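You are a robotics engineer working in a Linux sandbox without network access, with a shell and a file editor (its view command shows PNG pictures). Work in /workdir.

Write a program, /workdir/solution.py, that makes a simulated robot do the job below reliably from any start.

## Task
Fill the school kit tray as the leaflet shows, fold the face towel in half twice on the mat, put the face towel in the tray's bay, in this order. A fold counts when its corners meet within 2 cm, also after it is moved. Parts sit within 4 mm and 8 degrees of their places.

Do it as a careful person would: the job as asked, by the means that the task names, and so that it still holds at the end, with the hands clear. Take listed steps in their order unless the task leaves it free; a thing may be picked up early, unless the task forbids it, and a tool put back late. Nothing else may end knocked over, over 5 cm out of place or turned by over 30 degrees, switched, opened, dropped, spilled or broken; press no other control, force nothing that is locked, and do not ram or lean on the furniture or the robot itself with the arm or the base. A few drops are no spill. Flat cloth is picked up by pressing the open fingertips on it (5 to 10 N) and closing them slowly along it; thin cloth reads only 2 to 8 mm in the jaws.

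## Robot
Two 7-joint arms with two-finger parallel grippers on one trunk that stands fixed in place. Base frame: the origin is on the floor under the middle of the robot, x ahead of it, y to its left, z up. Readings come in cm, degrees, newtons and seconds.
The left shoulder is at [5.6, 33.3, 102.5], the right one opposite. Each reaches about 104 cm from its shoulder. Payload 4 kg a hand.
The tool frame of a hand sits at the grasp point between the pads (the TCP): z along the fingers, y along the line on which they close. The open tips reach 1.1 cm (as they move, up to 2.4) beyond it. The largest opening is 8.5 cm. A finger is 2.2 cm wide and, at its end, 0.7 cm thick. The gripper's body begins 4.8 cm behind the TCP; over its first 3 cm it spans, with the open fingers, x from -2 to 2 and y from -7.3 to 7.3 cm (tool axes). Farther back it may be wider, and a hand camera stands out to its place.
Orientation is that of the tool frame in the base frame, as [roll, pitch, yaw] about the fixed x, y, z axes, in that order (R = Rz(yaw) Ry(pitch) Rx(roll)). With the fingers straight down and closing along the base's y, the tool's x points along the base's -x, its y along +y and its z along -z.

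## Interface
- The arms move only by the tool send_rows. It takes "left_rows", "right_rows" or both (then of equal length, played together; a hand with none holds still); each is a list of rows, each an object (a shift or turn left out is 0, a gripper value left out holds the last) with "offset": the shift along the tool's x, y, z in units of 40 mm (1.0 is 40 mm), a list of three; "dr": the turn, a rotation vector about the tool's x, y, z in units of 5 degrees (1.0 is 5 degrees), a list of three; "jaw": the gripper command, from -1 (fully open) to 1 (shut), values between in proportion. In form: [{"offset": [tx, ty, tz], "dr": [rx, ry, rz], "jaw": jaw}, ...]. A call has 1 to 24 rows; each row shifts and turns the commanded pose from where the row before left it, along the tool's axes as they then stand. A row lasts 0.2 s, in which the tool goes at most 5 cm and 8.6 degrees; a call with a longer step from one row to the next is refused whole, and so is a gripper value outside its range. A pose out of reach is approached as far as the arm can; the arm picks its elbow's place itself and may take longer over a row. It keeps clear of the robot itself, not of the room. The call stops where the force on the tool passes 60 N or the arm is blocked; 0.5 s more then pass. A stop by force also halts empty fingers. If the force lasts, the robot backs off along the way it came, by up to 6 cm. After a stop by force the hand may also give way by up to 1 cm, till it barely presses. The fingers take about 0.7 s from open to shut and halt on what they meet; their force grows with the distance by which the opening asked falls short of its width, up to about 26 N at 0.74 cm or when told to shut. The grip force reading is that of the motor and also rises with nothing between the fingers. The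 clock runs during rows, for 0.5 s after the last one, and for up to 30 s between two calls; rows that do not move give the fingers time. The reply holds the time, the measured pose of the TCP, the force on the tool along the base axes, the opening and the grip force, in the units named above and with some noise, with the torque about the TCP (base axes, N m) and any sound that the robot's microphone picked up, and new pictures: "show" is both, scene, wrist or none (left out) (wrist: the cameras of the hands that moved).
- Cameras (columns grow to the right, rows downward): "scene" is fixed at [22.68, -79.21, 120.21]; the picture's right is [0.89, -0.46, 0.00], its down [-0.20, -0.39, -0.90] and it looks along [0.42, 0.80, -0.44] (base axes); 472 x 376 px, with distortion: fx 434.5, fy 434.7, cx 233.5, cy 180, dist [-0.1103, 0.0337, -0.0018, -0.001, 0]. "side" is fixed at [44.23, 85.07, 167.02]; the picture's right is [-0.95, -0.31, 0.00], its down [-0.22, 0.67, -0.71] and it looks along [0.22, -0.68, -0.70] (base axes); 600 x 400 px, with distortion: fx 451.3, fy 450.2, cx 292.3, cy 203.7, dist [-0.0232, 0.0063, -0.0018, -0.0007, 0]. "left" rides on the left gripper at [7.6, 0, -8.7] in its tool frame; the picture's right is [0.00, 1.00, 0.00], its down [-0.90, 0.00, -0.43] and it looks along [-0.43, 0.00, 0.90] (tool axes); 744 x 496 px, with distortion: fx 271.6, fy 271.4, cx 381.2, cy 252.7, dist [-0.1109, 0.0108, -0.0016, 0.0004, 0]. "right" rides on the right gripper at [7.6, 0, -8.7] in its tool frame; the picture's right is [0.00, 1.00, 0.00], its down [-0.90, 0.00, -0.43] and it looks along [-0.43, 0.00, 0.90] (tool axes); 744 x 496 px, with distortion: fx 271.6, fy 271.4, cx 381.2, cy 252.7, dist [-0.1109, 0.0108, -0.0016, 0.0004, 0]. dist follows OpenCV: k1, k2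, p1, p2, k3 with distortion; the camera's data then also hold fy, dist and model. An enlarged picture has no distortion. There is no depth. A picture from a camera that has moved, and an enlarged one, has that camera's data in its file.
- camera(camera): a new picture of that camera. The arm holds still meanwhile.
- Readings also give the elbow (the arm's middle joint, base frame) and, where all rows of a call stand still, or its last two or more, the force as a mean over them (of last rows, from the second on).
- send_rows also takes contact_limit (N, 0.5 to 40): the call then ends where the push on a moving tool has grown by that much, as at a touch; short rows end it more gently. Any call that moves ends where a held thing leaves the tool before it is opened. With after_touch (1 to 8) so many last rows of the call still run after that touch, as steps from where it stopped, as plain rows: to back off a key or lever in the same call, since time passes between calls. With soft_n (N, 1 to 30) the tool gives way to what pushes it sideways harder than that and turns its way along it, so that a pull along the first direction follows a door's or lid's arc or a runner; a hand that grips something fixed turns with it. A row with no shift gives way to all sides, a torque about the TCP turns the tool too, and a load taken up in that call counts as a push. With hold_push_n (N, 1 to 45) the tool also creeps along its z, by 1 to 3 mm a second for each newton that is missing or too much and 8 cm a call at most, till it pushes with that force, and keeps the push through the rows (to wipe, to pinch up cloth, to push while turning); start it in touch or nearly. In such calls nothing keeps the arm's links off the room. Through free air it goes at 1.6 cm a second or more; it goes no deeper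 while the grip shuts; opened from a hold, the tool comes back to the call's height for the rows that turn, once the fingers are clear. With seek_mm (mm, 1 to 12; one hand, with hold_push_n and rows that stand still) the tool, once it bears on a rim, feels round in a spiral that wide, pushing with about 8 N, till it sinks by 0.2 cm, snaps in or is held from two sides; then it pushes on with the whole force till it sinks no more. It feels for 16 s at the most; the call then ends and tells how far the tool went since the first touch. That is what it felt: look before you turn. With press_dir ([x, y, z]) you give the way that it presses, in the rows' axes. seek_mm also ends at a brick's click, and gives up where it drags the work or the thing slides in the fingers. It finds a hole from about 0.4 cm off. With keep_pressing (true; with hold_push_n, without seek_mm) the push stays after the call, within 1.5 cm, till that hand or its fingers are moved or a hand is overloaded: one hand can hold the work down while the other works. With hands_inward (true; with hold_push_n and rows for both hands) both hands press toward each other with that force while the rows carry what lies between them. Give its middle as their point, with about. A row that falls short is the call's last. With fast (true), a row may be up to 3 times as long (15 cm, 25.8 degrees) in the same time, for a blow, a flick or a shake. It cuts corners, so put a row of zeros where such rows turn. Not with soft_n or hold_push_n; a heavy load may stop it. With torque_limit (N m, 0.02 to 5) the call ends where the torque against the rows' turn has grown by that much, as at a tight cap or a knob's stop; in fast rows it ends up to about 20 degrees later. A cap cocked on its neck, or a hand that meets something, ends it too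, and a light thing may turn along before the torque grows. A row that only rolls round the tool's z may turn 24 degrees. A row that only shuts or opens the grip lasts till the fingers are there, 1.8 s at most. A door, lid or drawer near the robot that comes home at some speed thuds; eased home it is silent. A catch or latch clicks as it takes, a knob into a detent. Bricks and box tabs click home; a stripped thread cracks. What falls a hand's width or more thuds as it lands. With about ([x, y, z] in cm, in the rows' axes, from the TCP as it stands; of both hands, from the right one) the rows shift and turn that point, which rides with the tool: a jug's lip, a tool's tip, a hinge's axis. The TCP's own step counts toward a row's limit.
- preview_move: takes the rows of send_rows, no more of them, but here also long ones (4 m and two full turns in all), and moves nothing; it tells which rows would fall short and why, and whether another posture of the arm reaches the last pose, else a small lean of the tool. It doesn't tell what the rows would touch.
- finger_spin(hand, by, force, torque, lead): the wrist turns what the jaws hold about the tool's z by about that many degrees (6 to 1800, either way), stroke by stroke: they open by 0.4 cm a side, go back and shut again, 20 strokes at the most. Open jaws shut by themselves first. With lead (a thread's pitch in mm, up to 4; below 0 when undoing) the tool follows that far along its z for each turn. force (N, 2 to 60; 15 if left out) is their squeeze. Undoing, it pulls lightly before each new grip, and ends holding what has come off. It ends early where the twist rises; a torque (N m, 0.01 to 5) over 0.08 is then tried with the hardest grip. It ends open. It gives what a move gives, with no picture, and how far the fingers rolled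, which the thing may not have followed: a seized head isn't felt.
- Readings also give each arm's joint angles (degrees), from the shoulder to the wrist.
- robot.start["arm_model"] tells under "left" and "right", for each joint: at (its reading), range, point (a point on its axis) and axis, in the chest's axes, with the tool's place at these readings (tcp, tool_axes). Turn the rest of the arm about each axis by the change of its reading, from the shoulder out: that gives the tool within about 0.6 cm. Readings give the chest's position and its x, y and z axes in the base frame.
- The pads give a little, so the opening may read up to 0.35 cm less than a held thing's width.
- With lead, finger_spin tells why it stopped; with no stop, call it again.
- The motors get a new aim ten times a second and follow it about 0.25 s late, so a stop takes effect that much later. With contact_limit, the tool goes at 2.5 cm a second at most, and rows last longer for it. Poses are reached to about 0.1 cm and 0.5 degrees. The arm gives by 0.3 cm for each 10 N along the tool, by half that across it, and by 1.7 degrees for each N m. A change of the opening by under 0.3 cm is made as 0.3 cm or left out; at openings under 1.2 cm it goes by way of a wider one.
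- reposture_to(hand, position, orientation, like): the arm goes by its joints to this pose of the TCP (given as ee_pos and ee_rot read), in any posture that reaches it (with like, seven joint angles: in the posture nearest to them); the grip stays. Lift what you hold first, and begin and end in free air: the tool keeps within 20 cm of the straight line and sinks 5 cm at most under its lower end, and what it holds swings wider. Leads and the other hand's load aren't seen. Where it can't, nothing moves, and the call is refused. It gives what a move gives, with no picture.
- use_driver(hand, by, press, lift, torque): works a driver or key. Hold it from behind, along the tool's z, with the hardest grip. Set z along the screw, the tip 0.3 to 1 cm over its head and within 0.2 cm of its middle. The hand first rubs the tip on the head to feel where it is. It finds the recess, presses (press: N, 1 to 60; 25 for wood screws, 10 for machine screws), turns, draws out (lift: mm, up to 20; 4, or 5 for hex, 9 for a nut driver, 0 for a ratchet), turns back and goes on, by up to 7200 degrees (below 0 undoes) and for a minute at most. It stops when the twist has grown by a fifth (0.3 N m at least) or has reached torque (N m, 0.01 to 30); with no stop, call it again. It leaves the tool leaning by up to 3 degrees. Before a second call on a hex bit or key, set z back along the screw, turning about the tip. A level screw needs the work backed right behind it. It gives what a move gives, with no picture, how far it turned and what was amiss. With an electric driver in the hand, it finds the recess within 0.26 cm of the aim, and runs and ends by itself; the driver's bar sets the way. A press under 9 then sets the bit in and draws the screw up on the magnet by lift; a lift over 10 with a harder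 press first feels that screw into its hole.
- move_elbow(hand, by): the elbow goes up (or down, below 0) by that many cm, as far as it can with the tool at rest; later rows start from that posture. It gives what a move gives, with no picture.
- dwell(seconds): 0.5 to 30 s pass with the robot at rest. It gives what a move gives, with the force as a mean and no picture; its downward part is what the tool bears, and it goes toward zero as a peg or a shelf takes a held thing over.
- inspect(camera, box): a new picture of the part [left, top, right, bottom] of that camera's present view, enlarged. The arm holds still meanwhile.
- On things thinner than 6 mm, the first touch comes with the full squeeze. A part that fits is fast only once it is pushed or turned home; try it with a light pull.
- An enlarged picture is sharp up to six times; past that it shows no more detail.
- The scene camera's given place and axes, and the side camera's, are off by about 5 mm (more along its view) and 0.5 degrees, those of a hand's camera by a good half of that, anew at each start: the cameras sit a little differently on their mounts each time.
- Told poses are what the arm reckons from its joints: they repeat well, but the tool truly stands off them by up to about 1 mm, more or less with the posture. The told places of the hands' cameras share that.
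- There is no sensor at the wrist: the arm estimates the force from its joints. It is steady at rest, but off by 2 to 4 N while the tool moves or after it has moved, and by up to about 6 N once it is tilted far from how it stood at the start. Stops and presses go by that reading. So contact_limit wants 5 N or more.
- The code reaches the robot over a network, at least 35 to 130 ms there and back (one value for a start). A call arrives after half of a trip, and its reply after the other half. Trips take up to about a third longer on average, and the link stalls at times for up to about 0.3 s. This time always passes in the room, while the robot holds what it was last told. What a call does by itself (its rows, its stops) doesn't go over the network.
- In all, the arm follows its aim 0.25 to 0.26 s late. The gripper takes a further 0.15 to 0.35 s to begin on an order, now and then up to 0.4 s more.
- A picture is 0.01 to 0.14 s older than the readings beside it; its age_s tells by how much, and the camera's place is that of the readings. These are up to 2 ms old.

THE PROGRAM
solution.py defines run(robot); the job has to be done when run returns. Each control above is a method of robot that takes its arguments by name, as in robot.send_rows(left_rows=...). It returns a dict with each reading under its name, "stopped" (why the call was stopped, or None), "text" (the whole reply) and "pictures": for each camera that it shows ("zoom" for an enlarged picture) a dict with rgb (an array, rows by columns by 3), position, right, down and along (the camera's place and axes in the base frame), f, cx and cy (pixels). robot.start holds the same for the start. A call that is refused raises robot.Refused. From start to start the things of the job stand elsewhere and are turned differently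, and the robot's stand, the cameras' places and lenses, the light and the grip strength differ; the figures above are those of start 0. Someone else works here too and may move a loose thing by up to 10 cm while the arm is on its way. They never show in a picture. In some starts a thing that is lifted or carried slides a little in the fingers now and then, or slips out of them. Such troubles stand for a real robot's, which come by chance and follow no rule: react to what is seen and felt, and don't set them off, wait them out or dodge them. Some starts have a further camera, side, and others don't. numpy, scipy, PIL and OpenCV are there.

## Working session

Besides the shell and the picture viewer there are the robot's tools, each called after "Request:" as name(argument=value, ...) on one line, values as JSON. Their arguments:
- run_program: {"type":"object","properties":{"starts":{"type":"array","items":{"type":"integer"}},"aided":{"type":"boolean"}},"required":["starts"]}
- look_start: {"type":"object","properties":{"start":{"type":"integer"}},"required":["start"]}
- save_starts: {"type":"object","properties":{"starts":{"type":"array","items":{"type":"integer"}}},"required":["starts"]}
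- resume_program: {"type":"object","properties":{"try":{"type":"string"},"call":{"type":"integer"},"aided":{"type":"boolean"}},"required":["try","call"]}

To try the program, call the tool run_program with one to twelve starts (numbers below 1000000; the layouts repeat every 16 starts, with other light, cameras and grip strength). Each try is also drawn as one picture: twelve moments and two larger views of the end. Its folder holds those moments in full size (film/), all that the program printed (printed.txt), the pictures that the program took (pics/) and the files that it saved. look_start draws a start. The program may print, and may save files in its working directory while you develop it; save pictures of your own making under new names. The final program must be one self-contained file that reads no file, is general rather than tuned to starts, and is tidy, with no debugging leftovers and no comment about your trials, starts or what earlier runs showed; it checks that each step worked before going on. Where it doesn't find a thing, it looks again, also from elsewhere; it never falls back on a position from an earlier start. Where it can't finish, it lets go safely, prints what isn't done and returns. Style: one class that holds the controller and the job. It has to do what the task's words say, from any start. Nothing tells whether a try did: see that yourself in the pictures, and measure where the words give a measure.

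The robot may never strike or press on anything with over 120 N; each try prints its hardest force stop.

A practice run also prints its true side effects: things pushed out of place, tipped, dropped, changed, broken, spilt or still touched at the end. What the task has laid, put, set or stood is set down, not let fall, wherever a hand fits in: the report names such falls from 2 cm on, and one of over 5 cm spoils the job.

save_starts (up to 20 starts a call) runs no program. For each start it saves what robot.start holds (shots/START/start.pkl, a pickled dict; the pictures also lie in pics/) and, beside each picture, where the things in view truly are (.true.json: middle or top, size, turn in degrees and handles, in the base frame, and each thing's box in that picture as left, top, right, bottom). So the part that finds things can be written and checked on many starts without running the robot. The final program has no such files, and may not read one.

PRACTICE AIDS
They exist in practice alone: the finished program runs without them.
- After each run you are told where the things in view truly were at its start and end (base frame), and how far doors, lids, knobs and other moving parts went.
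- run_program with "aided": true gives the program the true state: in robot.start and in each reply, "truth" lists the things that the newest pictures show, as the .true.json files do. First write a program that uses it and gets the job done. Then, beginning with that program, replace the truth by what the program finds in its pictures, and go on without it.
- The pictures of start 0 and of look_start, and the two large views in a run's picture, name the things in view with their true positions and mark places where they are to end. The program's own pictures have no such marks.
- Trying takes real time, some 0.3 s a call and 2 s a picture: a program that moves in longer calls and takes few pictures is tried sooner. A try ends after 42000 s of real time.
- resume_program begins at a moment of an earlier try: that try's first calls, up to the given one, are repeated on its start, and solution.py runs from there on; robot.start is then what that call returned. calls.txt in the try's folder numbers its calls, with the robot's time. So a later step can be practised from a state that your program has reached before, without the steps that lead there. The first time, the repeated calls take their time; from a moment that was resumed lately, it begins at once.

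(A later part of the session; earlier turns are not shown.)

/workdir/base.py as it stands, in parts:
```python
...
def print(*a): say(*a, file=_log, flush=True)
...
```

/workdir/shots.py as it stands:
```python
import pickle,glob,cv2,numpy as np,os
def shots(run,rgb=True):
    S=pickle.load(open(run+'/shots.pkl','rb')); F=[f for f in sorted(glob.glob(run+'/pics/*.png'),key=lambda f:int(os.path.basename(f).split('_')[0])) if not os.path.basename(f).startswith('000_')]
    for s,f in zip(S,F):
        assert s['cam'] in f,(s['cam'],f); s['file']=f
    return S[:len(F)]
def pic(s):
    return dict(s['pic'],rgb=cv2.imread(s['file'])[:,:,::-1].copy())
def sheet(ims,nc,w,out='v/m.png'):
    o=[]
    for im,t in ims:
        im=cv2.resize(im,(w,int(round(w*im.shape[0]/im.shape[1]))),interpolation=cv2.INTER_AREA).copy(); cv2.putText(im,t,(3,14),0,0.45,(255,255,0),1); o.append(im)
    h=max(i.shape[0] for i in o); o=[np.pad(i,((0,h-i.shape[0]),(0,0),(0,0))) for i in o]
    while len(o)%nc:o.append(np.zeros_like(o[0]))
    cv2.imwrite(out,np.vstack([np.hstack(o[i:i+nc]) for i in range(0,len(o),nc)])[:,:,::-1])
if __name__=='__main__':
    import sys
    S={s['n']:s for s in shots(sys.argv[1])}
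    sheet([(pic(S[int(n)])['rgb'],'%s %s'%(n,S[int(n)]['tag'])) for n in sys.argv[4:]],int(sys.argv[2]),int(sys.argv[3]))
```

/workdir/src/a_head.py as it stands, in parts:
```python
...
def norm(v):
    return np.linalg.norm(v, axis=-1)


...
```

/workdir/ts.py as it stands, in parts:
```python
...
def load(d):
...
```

```bash
cd /workdir && grep -v "^      err" runs/045_start282/log.txt | sed -n 76,125p | cut -c1-230; cat tg.py; python tg.py 3 500 045 282 corner:0 corner:1 corner:2 corner:3 down2:0 "see towel:1"
```

```text
46 t78 send 2 R [ 66.06 -24.74  87.96] F [2.5, -2.0, 0.1] w 2.96 0.1 q [-12, 49, -20, 69, -6, 61, 84] 
== see towel real 368
47 t82 send 19 L [ 43.16  52.1  100.08] F [-0.9, -0.7, -2.5] w 3.0 0.1 q [-33, 12, -2, 103, -6, 57, 34] 
48 t86 send 17 R [48.44 -5.72 98.05] F [1.8, 1.2, -0.7] w 8.52 0.1 q [80, 22, 49, 106, 0, 36, -38] 
50 picture right see towel
   cloth [65.8  -7.12 73.  ] yaw 86.8 tilt 0.0 [31.23 16.06]
TOWEL seen1.0 [[73.9, 7.7, 74.4], [72.7, -21.6, 73.9], [70.7, -22.9, 73.3], [73.1, 7.2, 73.4]] 74.9 0.53 spread 30.8
51 t91 send 12 R [66.66 -5.37 85.42] F [1.2, 1.4, 0.8] w 1.28 0.0 q [39, 54, 29, 62, -22, 60, -16] 
53 picture right corner
   CORNER right 1 -1.0 vs expected [-0.02  0.61  0.  ] vs truth (0, array([ 0.34, -0.18])) (3, array([ 0.89, -0.95]))
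54 t93 send 4 R [ 65.86 -20.33  85.3 ] F [-0.4, 0.1, -0.8] w 4.48 0.0 q [27, 46, 26, 79, -21, 50, -1] 
56 picture right corner
   CORNER right -1 -1.0 vs expected [-0.17  0.08  0.  ] vs truth (1, array([-1.37, -0.25])) (2, array([ 0.04, -2.17]))
57 t96 send 2 R [ 65.73 -20.84  79.33] F [0.1, -0.1, -0.7] w 4.48 0.0 q [22, 49, 21, 84, -27, 41, 6] 
58 t96 send 1 R [ 65.75 -20.87  76.32] F [0.6, -0.5, -0.9] w 4.48 0.0 q [21, 52, 19, 84, -29, 38, 8] 
59 t100 send 7 R [ 65.86 -20.7   75.89] F [0.8, 1.6, 7.5] w 0.68 23.6 q [20, 52, 18, 84, -29, 37, 8] 
LAYERS 0.68
PINCH [0.68]
60 picture zoom pinched2
TOWEL pinched2 [[73.9, 6.0, 74.4], [71.5, -23.4, 74.1], [69.2, -23.4, 73.4], [73.1, 5.6, 73.4]] 76.3 0.51 spread 29.8
61 t101 send 3 R [ 65.56 -20.33  79.89] F [0.9, 0.5, -1.7] w 0.68 22.6 q [27, 50, 25, 81, -23, 44, 0] 
LAYERS 0.68
62 t104 send 10 R [66.46 -5.81 85.25] F [1.1, -1.6, -0.4] w 0.68 22.0 q [39, 53, 28, 64, -20, 59, -17] 
LAYERS 0.68
64 picture right pinched2
66 picture right corner
   CORNER right 1 -1.0 vs expected [-2.45  0.42  0.  ] vs truth (0, array([ 0.3 , -0.12])) (3, array([ 0.74, -0.9 ]))
67 t108 send 8 R [66.87  1.64 77.84] F [1.3, 1.2, -0.9] w 0.68 22.4 q [43, 64, 28, 54, -23, 58, -24] 
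68 picture zoom down1
TOWEL down1 [[74.1, 5.6, 74.0], [73.2, 3.6, 78.5], [70.7, -1.0, 75.8], [73.2, 5.1, 73.4]] 79.4 0.27 spread 7.4
69 t110 send 1 R [66.86  1.64 77.85] F [1.2, 1.3, -1.4] w 3.48 0.0 q [43, 64, 28, 54, -23, 58, -24] 
70 t111 send 4 R [66.87  1.62 82.84] F [-0.9, -0.1, -2.0] w 3.48 0.1 q [43, 60, 29, 52, -22, 64, -24] 
71 t115 send 17 R [ 64.58 -35.99  95.01] F [-0.2, 0.4, -1.2] w 8.52 0.0 q [8, 25, 17, 104, -27, 22, 28] 
73 picture zoom down1
      fit support 0.87 [ 0.33 -0.09  0.14] [-0.05 -0.11  0.03] 0.2s
   tray [ 70.71 -36.11  73.  ] yaw -0.1 tilt 0.0 err [ 0.11 -0.1 ] -0.1
== see towel real 567
74 t120 send 13 R [50.75 -2.25 98.17] F [0.9, -0.6, -2.3] w 8.52 0.2 q [78, 27, 48, 99, -5, 39, -34] 
76 picture right see towel
   cloth [66.2  -1.41 73.  ] yaw -91.4 tilt 0.0 [15.67 16.08]
TOWEL seen1.8 [[74.1, 5.6, 74.0], [73.8, 5.9, 74.6], [72.0, 5.0, 75.5], [73.2, 5.1, 73.4]] 76.9 0.27 spread 2.2
STOW right [-18.7  34.    0. ] [-0.34  0.   -0.94] -45.000000000000014
77 t126 send 15 R [66.23 -1.45 80.79] F [-0.8, -0.4, -0.9] w 6.0 0.1 q [39, 67, 38, 43, -35, 78, -60] 
78 t127 send 2 R [66.22 -1.37 77.05] F [-0.1, -0.3, -2.3] w 6.0 0.1 q [39, 69, 37, 46, -36, 74, -60] 
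79 t129 send 5 R [63.98 -1.91 76.13] F [1.8, -0.3, 5.3] w 6.08 1.3 q [42, 66, 36, 55, -36, 67, -57] 
80 t134 send 22 R [57.5  -1.85 76.04] F [2.6, -0.9, 7.3] w 6.12 2.5 q [32, 56, 3, 70, -4, 54, 61] 
81 t135 send 3 R [57.24 -1.95 77.39] F [0.7, -0.4, -1.4] w 6.52 0.0 q [32, 55, 3, 70, -3, 56, 61] 
82 t136 send 3 R [57.11 -2.01 81.29] F [0.0, 0.5, -1.4] w 6.52 0.1 q [32, 52, 2, 68, -3, 61, 61] 
== see towel real 715
83 t141 send 21 R [41.6  -1.91 97.91] F [0.6, 0.5, -0.5] w 8.52 0.0 q [91, 19, 45, 110, 12, 38, -58] 
import sys,glob
from shots import *
# tg.py ncols width run starts(comma) tags...
nc,w,run,starts=sys.argv[1:5]; ims=[]
for st in starts.split(','):
    S=shots('runs/%s_start%s'%(run,st))
    for tag in sys.argv[5:]:
        tag,_,k=tag.partition(':')
        m=[s for s in S if s['tag'].replace(' ','_')==tag]
        if m: ims.append((pic(m[int(k or 0)])['rgb'],'%s %s'%(st,tag)))
sheet(ims,int(nc),int(w))
```

```bash
cd /workdir && python tg.py 3 620 045 282 corner:2 corner:3 down2:0 see_towel:1 see_towel:2 pinched1:0
```

```text
(no output)
```

View /workdir/v/m.png

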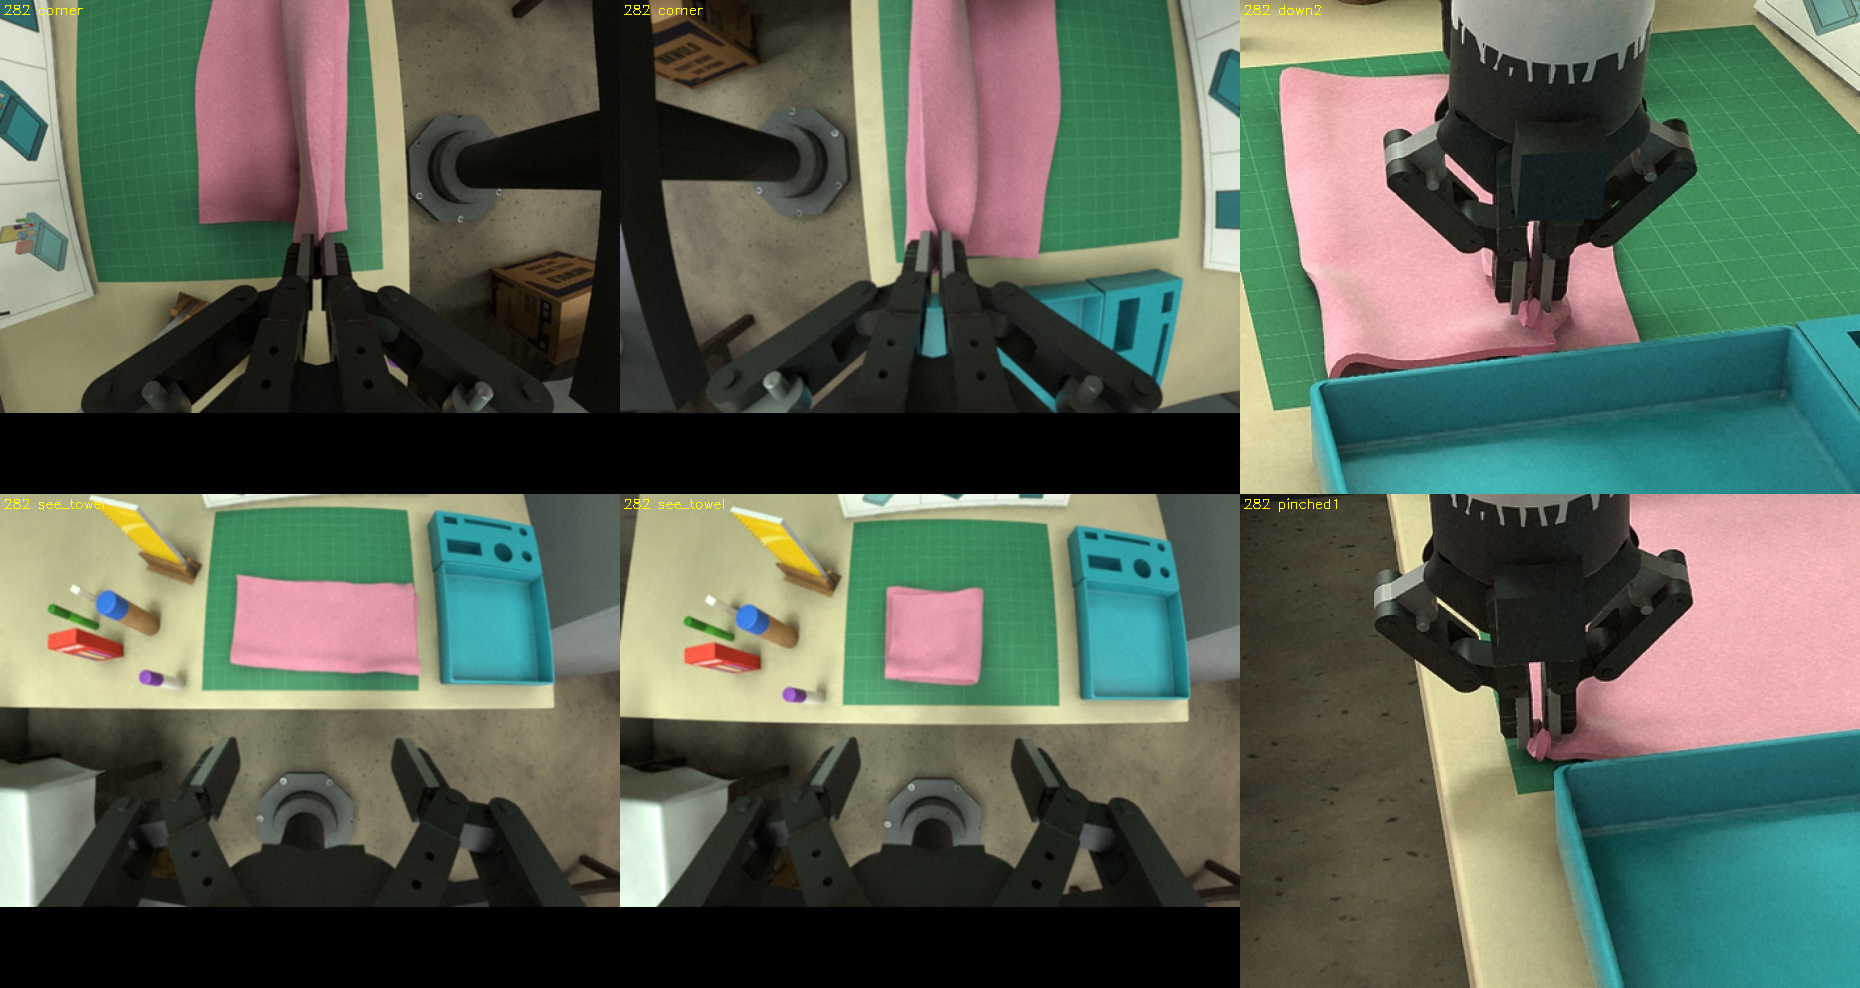

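```bash
cd /workdir && cat ts6.py; python ts6.py 043 045
```

```text
from ts import *
# first fold, per hand: flap length etc.
rows=[]
num=lambda s:np.array(s.split(),float)
for d in dirs(sys.argv[1:]):
    try: L=open(d+'/log.txt').read().split('\n')
    except FileNotFoundError: continue
    T=[(m[1],np.array(ast.literal_eval(m[2])),i) for i,l in enumerate(L) for m in [re.match(r'TOWEL (\S+) (\[\[.*\]\])',l)] if m]
    g=lambda tag:[t for t in T if t[0]==tag]
    if not(g('down2') and g('seen1.0') and g('pinched1')): continue
    _,Cd,i=g('down2')[0]; C1=g('seen1.0')[0][1]; _,Cp,ip=[t for t in g('pinched1') if t[2]<i][-1]; C0=[t for t in g('seen0.5') if t[2]<i][-1][1]
    R=[(j,m) for j,l in enumerate(L) for m in [re.match(r'\d+ t\d+ send (\d+) (\w) \[(.*?)\] F \[(.*?)\] w (\S+) (\S+)',l)] if m]
    dn={m[2]:m for j,m in R if j<i}; pn={m[2]:m for j,m in R if j<ip}
    cs={m[1][0].upper():num(m[2]) for l in L[ip:i] for m in [re.match(r'   CORNER (\w+) 1 \S+ vs expected \[(.*?)\]',l)] if m}
    ce={m[1][0].upper():np.array(eval(m[2])) for l in L[ip:i] for m in [re.match(r'   CORNER (\w+) 1 \S+ vs expected .*? vs truth \(\d, array\((.*?)\)\)',l)] if m}
    if len(cs)<2 or len(ce)<2: continue
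    st=int(d.split('start')[1]); out=[]
    import pickle; S=[x for x in pickle.load(open(d+'/shots.pkl','rb')) if x['tag']=='pinched1'][-1]
    for h in 'LR':
        p=num(dn[h][3]); q=num(pn[h][3]); t=np.linalg.norm(C0[:,:2]-q[:2],axis=1).argmin()
        b=min([k for k in range(4) if k!=t],key=lambda k:np.linalg.norm(C1[k]-C1[t]))
        e=u((C0[b]-C0[t])[:2]); o='R' if h=='L' else 'L'
        lat=u((num(dn[h][3])-num(dn[o][3]))[:2]); e=u(e-lat*(e@lat))
        flap=(C1[t]-p)[:2]@e; bot=(C1[b]-p)[:2]@e
        rows.append([int(d[5:8]),st,h=='L',flap,bot,cs[h][0],cs[o][0],float(pn[h][5]),float(pn[h][6]),(Cp[b]-C0[b])[:2]@e,(q-C0[t])[:2]@e,(q-Cp[t])[:2]@e,ce[h][0],(Cd[t]-p)[:2]@e,(C1[b]-Cd[b])[:2]@e,st%16 in(2,6,7,9),q[2]-73,np.degrees(np.arcsin(S['poses']['left' if h=='L' else 'right'][1][:2,2]@lat)),np.degrees(np.arcsin(S['poses']['left' if h=='L' else 'right'][1][:2,2]@e)),(q-C0[t])[:2]@lat,(C0[t,2]-73),np.degrees(np.arctan2(e[1],e[0]))])
A=np.array(rows,float); np.save('/tmp/f1.npy',A)
np.set_printoptions(linewidth=200,formatter={'float':lambda x:'%6.2f'%x})
print('run start left flap bot far farO width force farmove inset insetP cerr tipflap botmove diag z')
for r in A: print(r)
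run start left flap bot far farO width force farmove inset insetP cerr tipflap botmove diag z
[ 43.00 205.00   1.00   3.56   3.88  -0.53  -1.32   0.49  20.00  -1.50   2.00   0.20   0.37  -0.14   0.00   0.00   2.87 -20.08   0.82  -1.34   0.30  -1.32]
[ 43.00 205.00   0.00   4.04   3.78  -1.32  -0.53   0.66  12.40  -1.89   1.60   0.20  -0.12  -0.06   0.10   0.00   2.76 -20.20  -0.20  -1.45   0.40  -1.32]
[ 43.00 218.00   1.00   3.57   3.60   0.01  -1.43   0.59  15.60  -1.72   2.07   0.27   0.21  -0.05   0.00   0.00   2.79 -20.05   1.43  -1.27   0.30  -7.40]
[ 43.00 218.00   0.00   3.78   3.89  -1.43   0.01   0.45  30.70  -3.01   1.70   0.15   0.11  -0.18   0.00   0.00   2.82 -19.79  -0.72  -1.49   0.40  -7.40]
[ 43.00 222.00   1.00   3.80   3.70  -0.16  -1.19   0.65  16.60  -1.90   2.04   0.14   0.12  -0.10   0.10   0.00   2.75 -20.27   1.20  -1.41   0.30   0.06]
[ 43.00 222.00   0.00   4.27   3.57  -1.19  -0.16   0.49  27.60  -2.90   1.80   0.20   0.00  -0.23   0.20   0.00   2.74 -20.31  -0.21  -1.59   0.40   0.06]
[ 43.00 228.00   1.00   3.66   3.70  -0.20  -1.24   0.64  16.30  -1.63   2.02   0.32   0.23  -0.14   0.10   0.00   2.83 -19.77   1.16  -1.30   0.30   5.65]
[ 43.00 228.00   0.00   3.90   3.93  -1.24  -0.20   0.60  18.90  -1.95   1.72   0.18  -0.05  -0.11   0.00   0.00   2.76 -19.72   0.11  -1.42   0.40   5.65]
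[ 43.00 229.00   1.00   3.39   3.73  -0.48  -1.33   0.44  29.40  -1.56   1.96   0.35   0.40  -0.21   0.00   0.00   2.90 -20.18   0.94  -1.33   0.30  -2.37]
[ 43.00 229.00   0.00   4.01   3.68  -1.33  -0.48   0.48  40.50  -3.36   1.72   0.14   0.10  -0.21   0.10   0.00   2.81 -20.32   0.35  -1.52   0.40  -2.37]
[ 43.00 242.00   1.00   3.32   3.39   0.12  -0.62   0.34  43.00  -1.58   1.78   0.23   0.29  -0.16  -0.07   1.00   2.76  20.08  -0.76  -0.89   0.30 138.89]
[ 43.00 242.00   0.00   3.65   3.75  -0.62   0.12   0.42  43.20  -2.05   1.72   0.00   0.06  -0.04  -0.27   1.00   2.80 -20.58  -0.81  -1.88   0.40 138.89]
[ 43.00 243.00   1.00   3.97   3.54  -0.12  -1.21   0.47  38.60  -1.91   2.10   0.25   0.32  -0.12  -0.31   0.00   3.00 -19.95   1.56  -1.18   0.30  -9.52]
[ 43.00 243.00   0.00   3.87   3.85  -1.21  -0.12   0.43  27.70  -2.70   1.68   0.12   0.03  -0.13   0.00   0.00   2.84 -20.01  -0.26  -1.41   0.40  -9.52]
[ 43.00 247.00   1.00   3.04   3.48  -0.06  -0.36   0.36  39.50  -1.72   1.71   0.15   0.12  -0.10   0.00   1.00   2.80  28.68  -0.97  -1.22   0.30 143.41]
[ 43.00 247.00   0.00   3.68   4.05  -0.36  -0.06   0.40  39.00  -2.00   1.73  -0.09  -0.14   0.04  -0.06   1.00   2.91 -28.59  -0.61  -1.33   0.40 143.41]
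[ 43.00 249.00   1.00   3.38   2.95  -0.34  -0.27   0.43  19.90  -1.71   1.60   0.13   0.19  -0.12   0.02   1.00   2.81  35.39  -0.59  -1.41   0.30 139.76]
[ 43.00 249.00   0.00   2.66   2.86  -0.27  -0.34   0.49  20.20  -1.86   1.78   0.06   0.10  -0.07  -1.32   1.00   2.93 -35.20  -0.27  -1.08   0.40 139.76]
[ 43.00 258.00   1.00   3.06   3.49   0.26  -0.42   0.41  34.00  -1.55   1.70   0.15   0.16  -0.06   0.00   1.00   2.85  20.17  -1.16  -0.86   0.30 138.81]
[ 43.00 258.00   0.00   3.34   3.81  -0.42   0.26   0.41  33.90  -2.52   1.64   0.13   0.00  -0.14  -0.14   1.00   2.85 -20.08  -0.83  -1.70   0.40 138.81]
[ 43.00 263.00   1.00   2.98   3.40  -0.00  -0.51   0.38  33.80  -1.76   1.60   0.12   0.11  -0.04   0.00   1.00   2.82  28.27  -1.25  -1.15   0.30 143.94]
[ 43.00 263.00   0.00   3.46   3.88  -0.51  -0.00   0.48  20.50  -1.82   1.74   0.07  -0.04  -0.00  -0.40   1.00   2.97 -28.37  -1.12  -1.39   0.40 143.94]
[ 43.00 265.00   1.00   2.99   3.29  -0.04  -0.29   0.40  32.50  -1.68   1.78   0.24   0.35  -0.13   0.00   1.00   2.84  28.08  -0.87  -1.11   0.30 140.52]
[ 43.00 265.00   0.00   3.63   3.74  -0.29  -0.04   0.40  31.60  -2.60   1.69  -0.06   0.05  -0.01  -0.19   1.00   2.78 -28.79  -0.58  -1.51   0.40 140.52]
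[ 45.00 247.00   1.00   3.08   3.60  -0.46  -0.89   0.40  23.40  -1.80   1.64   0.22   0.06  -0.12   0.00   1.00   2.82  27.88  -1.09  -1.26   0.30 143.69]
[ 45.00 247.00   0.00   3.60   3.96  -0.89  -0.46   0.40  38.70  -2.58   1.77  -0.02  -0.03   0.08  -0.12   1.00   2.85 -28.30  -0.54  -1.32   0.40 143.69]
[ 45.00 274.00   1.00   3.08   3.23   0.33  -0.67   0.44  19.70  -1.33   1.87   0.18   0.22  -0.12   0.00   1.00   2.77  20.48  -0.89  -0.93   0.30 139.61]
[ 45.00 274.00   0.00   3.47   3.76  -0.67   0.33   0.48  19.70  -2.23   1.67  -0.04   0.04  -0.08  -0.27   1.00   2.83 -20.19  -0.74  -1.77   0.40 139.61]
[ 45.00 275.00   1.00   3.88   3.45   0.19  -0.76   0.65  15.90  -1.58   2.16   0.29   0.37  -0.19   0.00   0.00   2.84 -20.16   1.59  -1.34   0.30  -9.21]
[ 45.00 275.00   0.00   4.02   3.90  -0.76   0.19   0.99  23.40  -2.90   1.64   0.62   0.08  -0.70   0.10   0.00   2.84 -19.91  -0.02  -1.43   0.40  -9.21]
[ 45.00 276.00   1.00   3.69   3.52  -0.09  -0.23   0.59  11.40  -1.61   1.85   0.25   0.36  -0.12   0.00   0.00   2.82 -19.89   0.76  -1.23   0.30   7.14]
[ 45.00 276.00   0.00   3.81   3.67  -0.23  -0.09   0.43  19.90  -1.84   1.63   0.09  -0.03  -0.11   0.11   0.00   2.87 -20.00   0.17  -1.34   0.40   7.14]
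[ 45.00 279.00   1.00   3.50   3.00   0.06  -0.55   0.40  37.00  -1.60   1.72   0.08   0.26  -0.10  -0.06   1.00   2.80  19.99  -0.56  -0.97   0.30 143.71]
[ 45.00 279.00   0.00   3.33   3.65  -0.55   0.06   0.40  37.00  -2.52   1.78   0.05   0.05  -0.07  -0.26   1.00   2.85 -20.49  -0.57  -1.75   0.40 143.71]
[ 45.00 281.00   1.00   2.98   3.49  -0.25  -0.35   0.36  43.10  -1.75   1.66   0.19   0.17  -0.15  -0.06   1.00   2.63  34.99  -0.74  -1.47   0.30 139.99]
[ 45.00 281.00   0.00   3.57   3.87  -0.35  -0.25   0.40  43.20  -2.40   1.82   0.06   0.08  -0.07  -0.13   1.00   2.84 -35.90  -0.57  -1.14   0.40 139.99]
[ 45.00 282.00   1.00   4.34   3.60   0.17  -1.34   0.64  19.70  -1.60   2.04   0.19   0.13  -0.01  -0.21   0.00   2.74 -20.24   1.69  -1.40   0.30  -7.17]
[ 45.00 282.00   0.00   6.80   4.98  -1.34   0.17   0.48  26.60  -2.89   1.71   0.14   0.12  -0.22   0.40   0.00   2.77 -20.20  -0.60  -1.63   0.40  -7.17]
[ 45.00 286.00   1.00   3.60   3.71   0.12  -0.94   0.47  25.60  -1.49   2.08   0.28   0.17  -0.20   0.00   0.00   2.90 -20.06   1.47  -1.31   0.30  -0.34]
[ 45.00 286.00   0.00   4.08   3.79  -0.94   0.12   0.44  26.10  -2.99   1.78   0.08   0.12  -0.12   0.20   0.00   2.80 -20.40  -0.42  -1.34   0.40  -0.34]
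[ 45.00 290.00   1.00   3.05   3.62   0.40   0.11   0.36  41.00  -1.63   1.65   0.10  -0.11  -0.14  -0.07   1.00   2.76  20.00  -0.46  -0.96   0.30 137.92]
[ 45.00 290.00   0.00   3.10   3.40   0.11   0.40   0.44  27.20  -2.46   1.76   0.03   0.20  -0.03  -0.62   1.00   2.89 -20.58  -0.84  -1.64   0.40 137.92]
[ 45.00 295.00   1.00   2.96   3.38  -0.21  -0.72   0.44  20.70  -1.68   1.62   0.12   0.16  -0.09   0.00   1.00   2.77  20.19  -0.60  -0.96   0.30 143.31]
[ 45.00 295.00   0.00   3.38   3.54  -0.72  -0.21   0.48  20.20  -2.24   1.82   0.08   0.20  -0.08  -0.28   1.00   2.87 -20.48  -0.78  -1.70   0.40 143.31]
[ 45.00 297.00   1.00   3.09   3.54  -0.66  -1.46   0.48  13.30  -1.66   1.61   0.20  -0.03  -0.11   0.01   1.00   2.69  27.96  -1.43  -1.27   0.30 140.92]
[ 45.00 297.00   0.00   3.97   4.13  -1.46  -0.66   0.40  40.50  -2.50   1.79   0.03  -0.01  -0.04   0.01   1.00   2.73 -28.48  -0.90  -1.46   0.40 140.92]
[ 45.00 306.00   1.00   3.07   3.44   0.51  -0.29   0.41  31.10  -1.47   1.69   0.14   0.16  -0.11   0.00   1.00   2.86  19.88  -0.93  -0.92   0.30 139.03]
[ 45.00 306.00   0.00   3.61   3.74  -0.29   0.51   0.41  30.60  -2.57   1.73   0.01   0.12  -0.01  -0.35   1.00   2.88 -20.19  -0.75  -1.62   0.40 139.03]
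```

```bash
cd /workdir && sed -n 38,50p runs/045_start282/calls.txt | cut -c1-200; cat > solution.py <<'EOF'
import numpy as np
from scipy.spatial.transform import Rotation
def run(robot):
    S = dict(robot.start)
    def peek(tag):
        r = robot.inspect(camera='scene', box=[250, 150, 400, 270]); S.update(r)
        t = [t for t in r['truth'] if t['name'] == 'face towel']
        print(tag, t and t[0]['own_corners'], S['right_grip_width'], S['right_ee_pos'])
    def rows(d, n):
        out = {}
        for h, v in d.items():
            R = Rotation.from_euler('xyz', S[h + '_ee_rot'], degrees=True).as_matrix()
            out[h + '_rows'] = [{'offset': (np.array(v) @ R / 4 / n).tolist()}] * n
        S.update(robot.send_rows(**out))
    S.update(robot.send_rows(left_rows=[{'jaw': 1 - 3 / 4.25}], right_rows=[{'jaw': 1 - 3 / 4.25}])); peek('open')
    for i in range(4):
        rows({'left': [0, 0, 1.25], 'right': [0, 0, 1.25]}, 1); peek('up')
    rows({'left': [0, 5, 6], 'right': [0, -5, 6]}, 2); peek('away')
EOF
python - <<'EOF'
import pickle
S=pickle.load(open('/workdir/runs/045_start282/shots.pkl','rb'))
print([(s['n'],s['box']) for s in S if s['tag']=='down2'])
EOF
```

```text
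38 70.8 s dwell
39 70.8 s camera
40 72.0 s dwell
41 72.0 s camera
42 74.5 s send_rows
43 74.5 s inspect
44 75.7 s send_rows
45 77.0 s send_rows
46 78.2 s send_rows
47 82.5 s send_rows
48 86.5 s send_rows
49 87.6 s dwell
50 87.6 s camera
[(43, [184, 159, 308, 259])]
```

```bash
cd /workdir && sed -i 's/box=\[250, 150, 400, 270\]/box=[184, 159, 308, 259]/' solution.py
```

```text
(no output)
```

Request:
resume_program(try="045_start282", call=43, aided=true)

```text
start 282: the program ran to its end; ended at 82 s after 12 calls; force stops 0; side effects: none; picture: runs/046_start282/film.png
truly, at the start (base frame, cm): crayon box middle [61.7, 32.2, 77.7], turned -85.0 degrees; yellow squared notebook middle [77.4, 20.4, 80.6], turned -113.0 degrees; eraser middle [71.9, 36.0, 75.8], turned -119.0 degrees; pencil tube middle [66.2, 23.7, 78.0], turned -22.0 degrees; glue stick middle [55.7, 17.4, 77.2], turned -90.0 degrees; highlighter middle [67.0, 36.2, 77.5], turned -79.0 degrees; face towel middle [70.7, -7.5, 73.3], its own corners [[56.2, 9.3, 73.3], [54.0, -20.9, 73.4], [84.3, -23.6, 73.3], [86.4, 6.5, 73.6]], 100% lying open; mat top [71.6, -4.5, 73.0], turned -90.0 degrees; tray's bay top [65.6, -36.0, 73.4], turned -90.0 degrees; notebook stand middle [77.4, 20.4, 74.6], turned -113.0 degrees; kit tray middle [70.6, -36.0, 74.7], turned -90.0 degrees
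truly, at the end (base frame, cm): crayon box middle [61.7, 32.2, 77.7], turned -85.0 degrees; yellow squared notebook middle [77.4, 20.4, 80.6], turned -113.0 degrees; eraser middle [71.9, 36.0, 75.8], turned -119.0 degrees; pencil tube middle [66.2, 23.7, 78.0], turned -22.0 degrees; glue stick middle [55.7, 17.4, 77.2], turned -90.0 degrees; highlighter middle [67.0, 36.2, 77.5], turned -79.0 degrees; face towel middle [65.4, -7.3, 73.6], its own corners [[73.9, 7.7, 74.4], [72.7, -21.6, 73.9], [70.7, -22.9, 73.3], [73.1, 7.2, 73.4]], 53% lying open; mat top [71.6, -4.5, 73.0], turned -90.0 degrees; tray's bay top [65.6, -36.0, 73.4], turned -90.0 degrees; notebook stand middle [77.4, 20.4, 74.6], turned -113.0 degrees; kit tray middle [70.6, -36.0, 74.7], turned -90.0 degrees; leaflet middle [100.6, -5.0, 86.3], turned -85.0 degrees
truly, parts that move: left steel cupboard door turns from 0 (shut) to 105 (open) degrees: 0 at the start, 0 to 0 on the way, 0 at the end
open [[69.6, 8.1, 76.8], [64.6, -20.6, 75.1], [70.7, -22.9, 73.3], [73.1, 7.2, 73.6]] 2.96 [66.05, -19.73, 76.92]
up [[69.5, 8.1, 76.6], [64.6, -20.6, 76.2], [70.7, -22.9, 73.3], [73.1, 7.2, 73.6]] 2.96 [66.04, -19.68, 78.15]
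up [[73.9, 7.7, 74.4], [66.6, -17.6, 77.9], [70.7, -22.9, 73.3], [73.1, 7.2, 73.4]] 2.96 [66.03, -19.72, 79.41]
up [[73.9, 7.7, 74.4], [72.7, -21.6, 73.9], [70.7, -22.9, 73.3], [73.1, 7.2, 73.4]] 2.96 [66.11, -19.72, 80.7]
up [[73.9, 7.7, 74.4], [72.7, -21.6, 73.9], [70.7, -22.9, 73.3], [73.1, 7.2, 73.4]] 2.96 [66.06, -19.72, 81.93]
away [[73.9, 7.7, 74.4], [72.7, -21.6, 73.9], [70.7, -22.9, 73.3], [73.1, 7.2, 73.4]] 2.96 [66.04, -24.7, 87.93]
```

```bash
cd /workdir && cat > rel.py <<'EOF'
import numpy as np
from scipy.spatial.transform import Rotation
def run(robot):
    S = dict(robot.start)
    def peek(tag):
        r = robot.inspect(camera='scene', box=[184, 159, 308, 259]); S.update(r)
        t = [t for t in r['truth'] if t['name'] == 'face towel']
        print(tag, t and t[0]['own_corners'], S['right_grip_width'], S['right_ee_pos'])
    def rows(d, n, **k):
        out = {}
        for h, v in d.items():
            R = Rotation.from_euler('xyz', S[h + '_ee_rot'], degrees=True).as_matrix()
            out[h + '_rows'] = [{'offset': (np.array(v) @ R / 4 / n).tolist(), **k}] * n
        S.update(robot.send_rows(**out))
    S.update(robot.send_rows(left_rows=[{'jaw': 1 - W / 4.25}], right_rows=[{'jaw': 1 - W / 4.25}])); peek('open')
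    rows({'left': [0, 0, 5], 'right': [0, 0, 5]}, 4); peek('up')
EOF
(cat rel.py; echo "W = 6.") > solution.py
```

```text
(no output)
```

Request:
resume_program(try="045_start282", call=43, aided=true)

```text
start 282: the program ran to its end; ended at 77 s after 4 calls; force stops 0; side effects: none; picture: runs/047_start282/film.png
truly, at the start (base frame, cm): crayon box middle [61.7, 32.2, 77.7], turned -85.0 degrees; yellow squared notebook middle [77.4, 20.4, 80.6], turned -113.0 degrees; eraser middle [71.9, 36.0, 75.8], turned -119.0 degrees; pencil tube middle [66.2, 23.7, 78.0], turned -22.0 degrees; glue stick middle [55.7, 17.4, 77.2], turned -90.0 degrees; highlighter middle [67.0, 36.2, 77.5], turned -79.0 degrees; face towel middle [70.7, -7.5, 73.3], its own corners [[56.2, 9.3, 73.3], [54.0, -20.9, 73.4], [84.3, -23.6, 73.3], [86.4, 6.5, 73.6]], 100% lying open; mat top [71.6, -4.5, 73.0], turned -90.0 degrees; tray's bay top [65.6, -36.0, 73.4], turned -90.0 degrees; notebook stand middle [77.4, 20.4, 74.6], turned -113.0 degrees; kit tray middle [70.6, -36.0, 74.7], turned -90.0 degrees
truly, at the end (base frame, cm): crayon box middle [61.7, 32.2, 77.7], turned -85.0 degrees; yellow squared notebook middle [77.4, 20.4, 80.6], turned -113.0 degrees; eraser middle [71.9, 36.0, 75.8], turned -119.0 degrees; pencil tube middle [66.2, 23.7, 78.0], turned -22.0 degrees; glue stick middle [55.7, 17.4, 77.2], turned -90.0 degrees; highlighter middle [67.0, 36.2, 77.5], turned -79.0 degrees; face towel middle [65.4, -7.3, 73.6], its own corners [[73.8, 7.7, 74.4], [72.7, -21.6, 73.9], [70.8, -22.9, 73.3], [73.0, 7.2, 73.4]], 53% lying open; mat top [71.6, -4.5, 73.0], turned -90.0 degrees; tray's bay top [65.6, -36.0, 73.4], turned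 -90.0 degrees; notebook stand middle [77.4, 20.4, 74.6], turned -113.0 degrees; kit tray middle [70.6, -36.0, 74.7], turned -90.0 degrees; leaflet middle [100.6, -5.0, 86.3], turned -85.0 degrees
open [[72.1, 7.8, 76.1], [68.2, -18.9, 78.6], [70.8, -22.9, 73.3], [73.0, 7.2, 73.5]] 6.0 [66.02, -19.71, 76.88]
up [[73.8, 7.7, 74.4], [72.7, -21.6, 73.9], [70.8, -22.9, 73.3], [73.0, 7.2, 73.4]] 5.96 [66.06, -19.71, 82.04]
```

```bash
cd /workdir && cat > solution.py <<'EOF'
import numpy as np
from scipy.spatial.transform import Rotation
def run(robot):
    S = dict(robot.start)
    def peek(tag):
        r = robot.inspect(camera='scene', box=[164, 119, 308, 249]); S.update(r)
        t = [t for t in r['truth'] if t['name'] == 'face towel']
        print(tag, t and t[0]['own_corners'], S['right_grip_width'], S['right_ee_pos'])
    def go(d, n):
        out = {}
        for h, v in d.items():
            R = Rotation.from_euler('xyz', S[h + '_ee_rot'], degrees=True).as_matrix()
            out[h + '_rows'] = [{'offset': ((np.array(v) - S[h + '_ee_pos']) @ R / 4 / n).tolist()}] * n
        S.update(robot.send_rows(**out))
    peek('lifted')
    L, Rr = np.array([69.46, 7.14, 77.01]), np.array([66.08, -19.71, 77.03]); e = np.array([.992, -.125, 0]); up = np.array([0, 0, 1])
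    for x, z, n in ((-4, 6.5, 4), (-1.5, 4, 3), (-.75, 2.75, 1), (0, 1.5, 1)):
        go({'left': L + x * e + (z - 1.5) * up, 'right': Rr + x * e + (z - 1.5) * up}, n); peek((x, z))
    S.update(robot.send_rows(left_rows=[{'jaw': 1 - 3 / 4.25}], right_rows=[{'jaw': 1 - 3 / 4.25}]))
    go({'left': L + 5 * up, 'right': Rr + 5 * up}, 4); peek('up')
EOF
```

```text
(no output)
```

Request:
resume_program(try="045_start282", call=41, aided=true)

```text
start 282: the program ran to its end; ended at 79 s after 12 calls; force stops 0; side effects: none; picture: runs/048_start282/film.png
truly, at the start (base frame, cm): crayon box middle [61.7, 32.2, 77.7], turned -85.0 degrees; yellow squared notebook middle [77.4, 20.4, 80.6], turned -113.0 degrees; eraser middle [71.9, 36.0, 75.8], turned -119.0 degrees; pencil tube middle [66.2, 23.7, 78.0], turned -22.0 degrees; glue stick middle [55.7, 17.4, 77.2], turned -90.0 degrees; highlighter middle [67.0, 36.2, 77.5], turned -79.0 degrees; face towel middle [70.7, -7.5, 73.3], its own corners [[56.2, 9.3, 73.3], [54.0, -20.9, 73.4], [84.3, -23.6, 73.3], [86.4, 6.5, 73.6]], 100% lying open; mat top [71.6, -4.5, 73.0], turned -90.0 degrees; tray's bay top [65.6, -36.0, 73.4], turned -90.0 degrees; notebook stand middle [77.4, 20.4, 74.6], turned -113.0 degrees; kit tray middle [70.6, -36.0, 74.7], turned -90.0 degrees
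truly, at the end (base frame, cm): crayon box middle [61.7, 32.2, 77.7], turned -85.0 degrees; yellow squared notebook middle [77.4, 20.4, 80.6], turned -113.0 degrees; eraser middle [71.9, 36.0, 75.8], turned -119.0 degrees; pencil tube middle [66.2, 23.7, 78.0], turned -22.0 degrees; glue stick middle [55.7, 17.4, 77.2], turned -90.0 degrees; highlighter middle [67.0, 36.2, 77.5], turned -79.0 degrees; face towel middle [65.4, -7.2, 73.6], its own corners [[74.0, 7.7, 74.4], [72.6, -21.7, 73.8], [70.3, -22.9, 73.3], [73.3, 7.2, 73.4]], 53% lying open; mat top [71.6, -4.5, 73.0], turned -90.0 degrees; tray's bay top [65.6, -36.0, 73.4], turned -90.0 degrees; notebook stand middle [77.4, 20.4, 74.6], turned -113.0 degrees; kit tray middle [70.6, -36.0, 74.7], turned -90.0 degrees; leaflet middle [100.6, -5.0, 86.3], turned -85.0 degrees
truly, parts that move: left steel cupboard door turns from 0 (shut) to 105 (open) degrees: 0 at the start, 0 to 0 on the way, 0 at the end
lifted [[61.3, 9.7, 82.8], [59.0, -19.4, 83.2], [69.6, -22.9, 73.3], [73.4, 7.1, 73.6]] 0.36 [59.25, -18.9, 85.37]
(-4, 6.5) [[65.6, 8.8, 79.4], [61.9, -19.8, 79.8], [69.6, -22.9, 73.3], [73.4, 7.1, 73.6]] 0.36 [62.11, -19.27, 82.0]
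(-1.5, 4) [[68.0, 8.4, 76.9], [64.3, -20.0, 77.4], [69.6, -22.9, 73.3], [73.4, 7.1, 73.6]] 0.36 [64.59, -19.47, 79.54]
(-0.75, 2.75) [[68.7, 8.4, 75.7], [65.1, -20.2, 76.1], [69.7, -22.9, 73.3], [73.4, 7.1, 73.6]] 0.36 [65.32, -19.64, 78.3]
(0, 1.5) [[69.6, 8.2, 74.4], [65.9, -20.2, 74.8], [70.0, -22.8, 73.3], [73.3, 7.1, 73.5]] 0.36 [66.15, -19.66, 77.03]
up [[74.0, 7.7, 74.4], [72.6, -21.7, 73.8], [70.3, -22.9, 73.3], [73.3, 7.2, 73.4]] 2.96 [66.05, -19.73, 82.07]
```

```bash
cd /workdir && ls runs/048_start282/pics | head -20; python - <<'EOF'
import glob,cv2,numpy as np
fs=sorted(glob.glob('/workdir/runs/048_start282/pics/*zoom*.png'))
ims=[cv2.resize(cv2.imread(f),(620,560)) for f in fs][:6]
cv2.imwrite('/workdir/v/m.png',np.vstack([np.hstack(ims[:3]),np.hstack(ims[3:6])]))
EOF
```

```text
052_right.json
052_right.png
053_zoom.json
053_zoom.png
055_zoom.json
055_zoom.png
057_zoom.json
057_zoom.png
059_zoom.json
059_zoom.png
062_zoom.json
062_zoom.png
065_zoom.json
065_zoom.png
```

View /workdir/v/m.png

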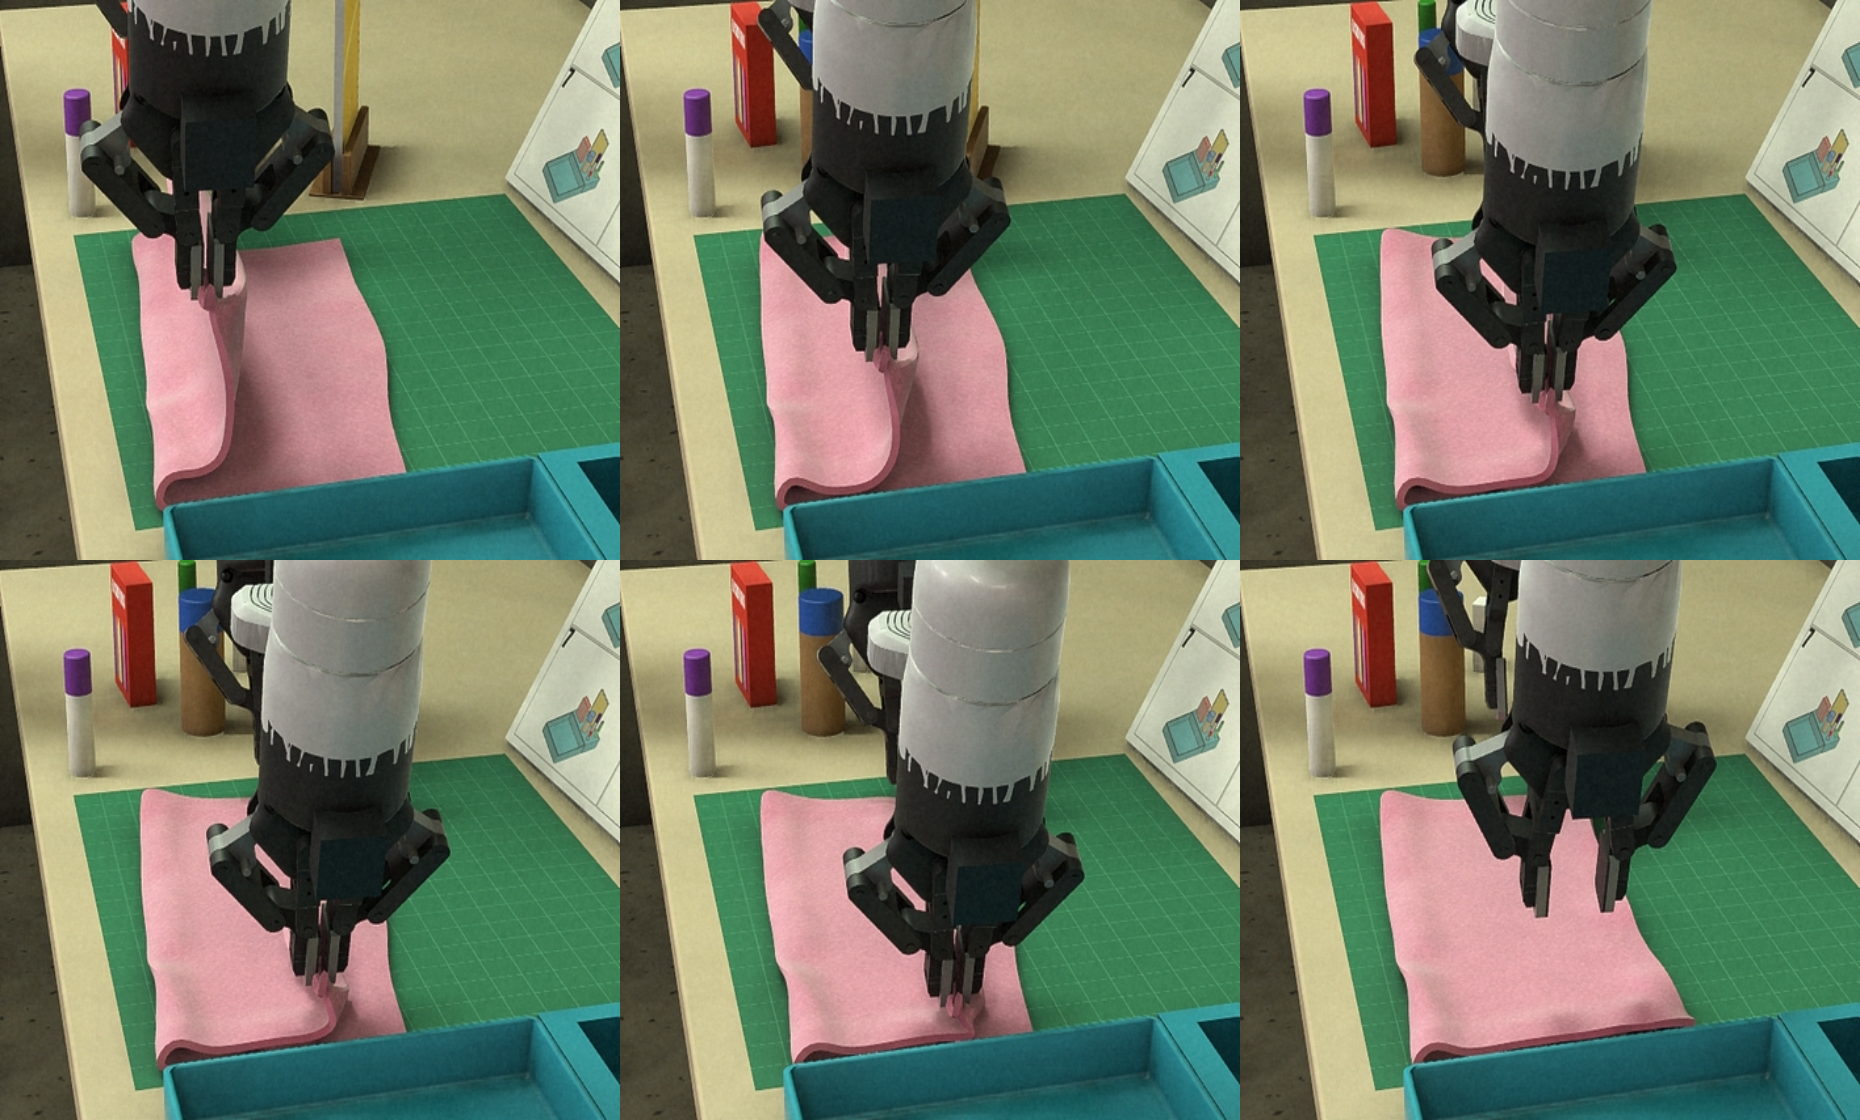

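```bash
cd /workdir && cat > lay.py <<'EOF'
import numpy as np
from scipy.spatial.transform import Rotation
def run(robot):
    S = dict(robot.start)
    def peek(tag):
        r = robot.inspect(camera='scene', box=[164, 119, 308, 249]); S.update(r)
        t = [t for t in r['truth'] if t['name'] == 'face towel']
        print(tag, t and t[0]['own_corners'], S['right_grip_width'], S['right_ee_pos']); return np.array(t[0]['own_corners'])
    def go(pts, step):
        out = {}; n = None
        for h, P in pts.items():
            P = np.array([S[h + '_ee_pos']] + list(P)); run = np.r_[0, np.cumsum(np.linalg.norm(np.diff(P, axis=0), axis=1))]
            n = n or int(run[-1] / step) + 1
            Q = np.stack([np.interp(np.linspace(0, run[-1], n + 1), run, c) for c in P.T], 1)
            R = Rotation.from_euler('xyz', S[h + '_ee_rot'], degrees=True).as_matrix()
            out[h + '_rows'] = [{'offset': (d @ R / 4).tolist()} for d in np.diff(Q, axis=0)]
        S.update(robot.send_rows(**out))
    up = np.array([0, 0, 1]); e = np.array([.997, -.074, 0])
    L, Rr = np.array([61.32, 8.54, 85.34]), np.array([59.29, -18.88, 85.35])
    go({h: [p + (x - 9) * e + (z - 10) * up for x, z in RISE] for h, p in (('left', L), ('right', Rr))}, 1.8); C = peek('lifted')
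    L, Rr = np.array([69.46, 7.14, 77.01]) + (C[3, 0] - 73.4) * e, np.array([66.08, -19.71, 77.03]) + (C[2, 0] - 69.6) * e; e = np.array([.992, -.125, 0])
    go({h: [p + x * e + (z - 1.5) * up for x, z in LAY] for h, p in (('left', L), ('right', Rr))}, 1.4); peek('down')
    S.update(robot.send_rows(left_rows=[{'jaw': 1 - 3 / 4.25}], right_rows=[{'jaw': 1 - 3 / 4.25}]))
    go({'left': [L + 5 * up], 'right': [Rr + 5 * up]}, 1.4); C = peek('up'); print('left', C[0] - C[3], 'right', C[1] - C[2])
EOF
(cat lay.py; echo "RISE = (0, 13), (3.5, 12.5), (6.5, 8.5); LAY = (-5, 5.5), (-2, 3.5), (0, 1.5)") > solution.py
```

```text
(no output)
```

Request:
resume_program(try="045_start282", call=36, aided=true)

```text
start 282: the program ran to its end; ended at 75 s after 7 calls; force stops 0; side effects: none; picture: runs/049_start282/film.png
truly, at the start (base frame, cm): crayon box middle [61.7, 32.2, 77.7], turned -85.0 degrees; yellow squared notebook middle [77.4, 20.4, 80.6], turned -113.0 degrees; eraser middle [71.9, 36.0, 75.8], turned -119.0 degrees; pencil tube middle [66.2, 23.7, 78.0], turned -22.0 degrees; glue stick middle [55.7, 17.4, 77.2], turned -90.0 degrees; highlighter middle [67.0, 36.2, 77.5], turned -79.0 degrees; face towel middle [70.7, -7.5, 73.3], its own corners [[56.2, 9.3, 73.3], [54.0, -20.9, 73.4], [84.3, -23.6, 73.3], [86.4, 6.5, 73.6]], 100% lying open; mat top [71.6, -4.5, 73.0], turned -90.0 degrees; tray's bay top [65.6, -36.0, 73.4], turned -90.0 degrees; notebook stand middle [77.4, 20.4, 74.6], turned -113.0 degrees; kit tray middle [70.6, -36.0, 74.7], turned -90.0 degrees
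truly, at the end (base frame, cm): crayon box middle [61.7, 32.2, 77.7], turned -85.0 degrees; yellow squared notebook middle [77.4, 20.4, 80.6], turned -113.0 degrees; eraser middle [71.9, 36.0, 75.8], turned -119.0 degrees; pencil tube middle [66.2, 23.7, 78.0], turned -22.0 degrees; glue stick middle [55.7, 17.4, 77.2], turned -90.0 degrees; highlighter middle [67.0, 36.2, 77.5], turned -79.0 degrees; face towel middle [65.3, -7.2, 73.6], its own corners [[73.7, 7.7, 74.4], [72.1, -21.6, 73.8], [70.7, -22.9, 73.3], [73.7, 7.2, 73.5]], 53% lying open; mat top [71.6, -4.5, 73.0], turned -90.0 degrees; tray's bay top [65.6, -36.0, 73.4], turned -90.0 degrees; notebook stand middle [77.4, 20.4, 74.6], turned -113.0 degrees; kit tray middle [70.6, -36.0, 74.7], turned -90.0 degrees; leaflet middle [100.6, -5.0, 86.3], turned -85.0 degrees
truly, parts that move: left steel cupboard door turns from 0 (shut) to 105 (open) degrees: 0 at the start, 0 to 0 on the way, 0 at the end
lifted [[58.8, 9.8, 81.3], [56.6, -19.2, 81.6], [69.5, -22.9, 73.3], [73.3, 7.1, 73.6]] 0.36 [56.88, -18.72, 83.79]
down [[69.4, 8.4, 74.5], [65.6, -20.3, 74.9], [70.6, -22.8, 73.3], [73.7, 7.2, 73.5]] 0.36 [65.93, -19.74, 77.09]
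up [[73.7, 7.7, 74.4], [72.1, -21.6, 73.8], [70.7, -22.9, 73.3], [73.7, 7.2, 73.5]] 2.96 [65.97, -19.69, 82.09]
left [0.  0.5 0.9] right [1.4 1.3 0.5]
```

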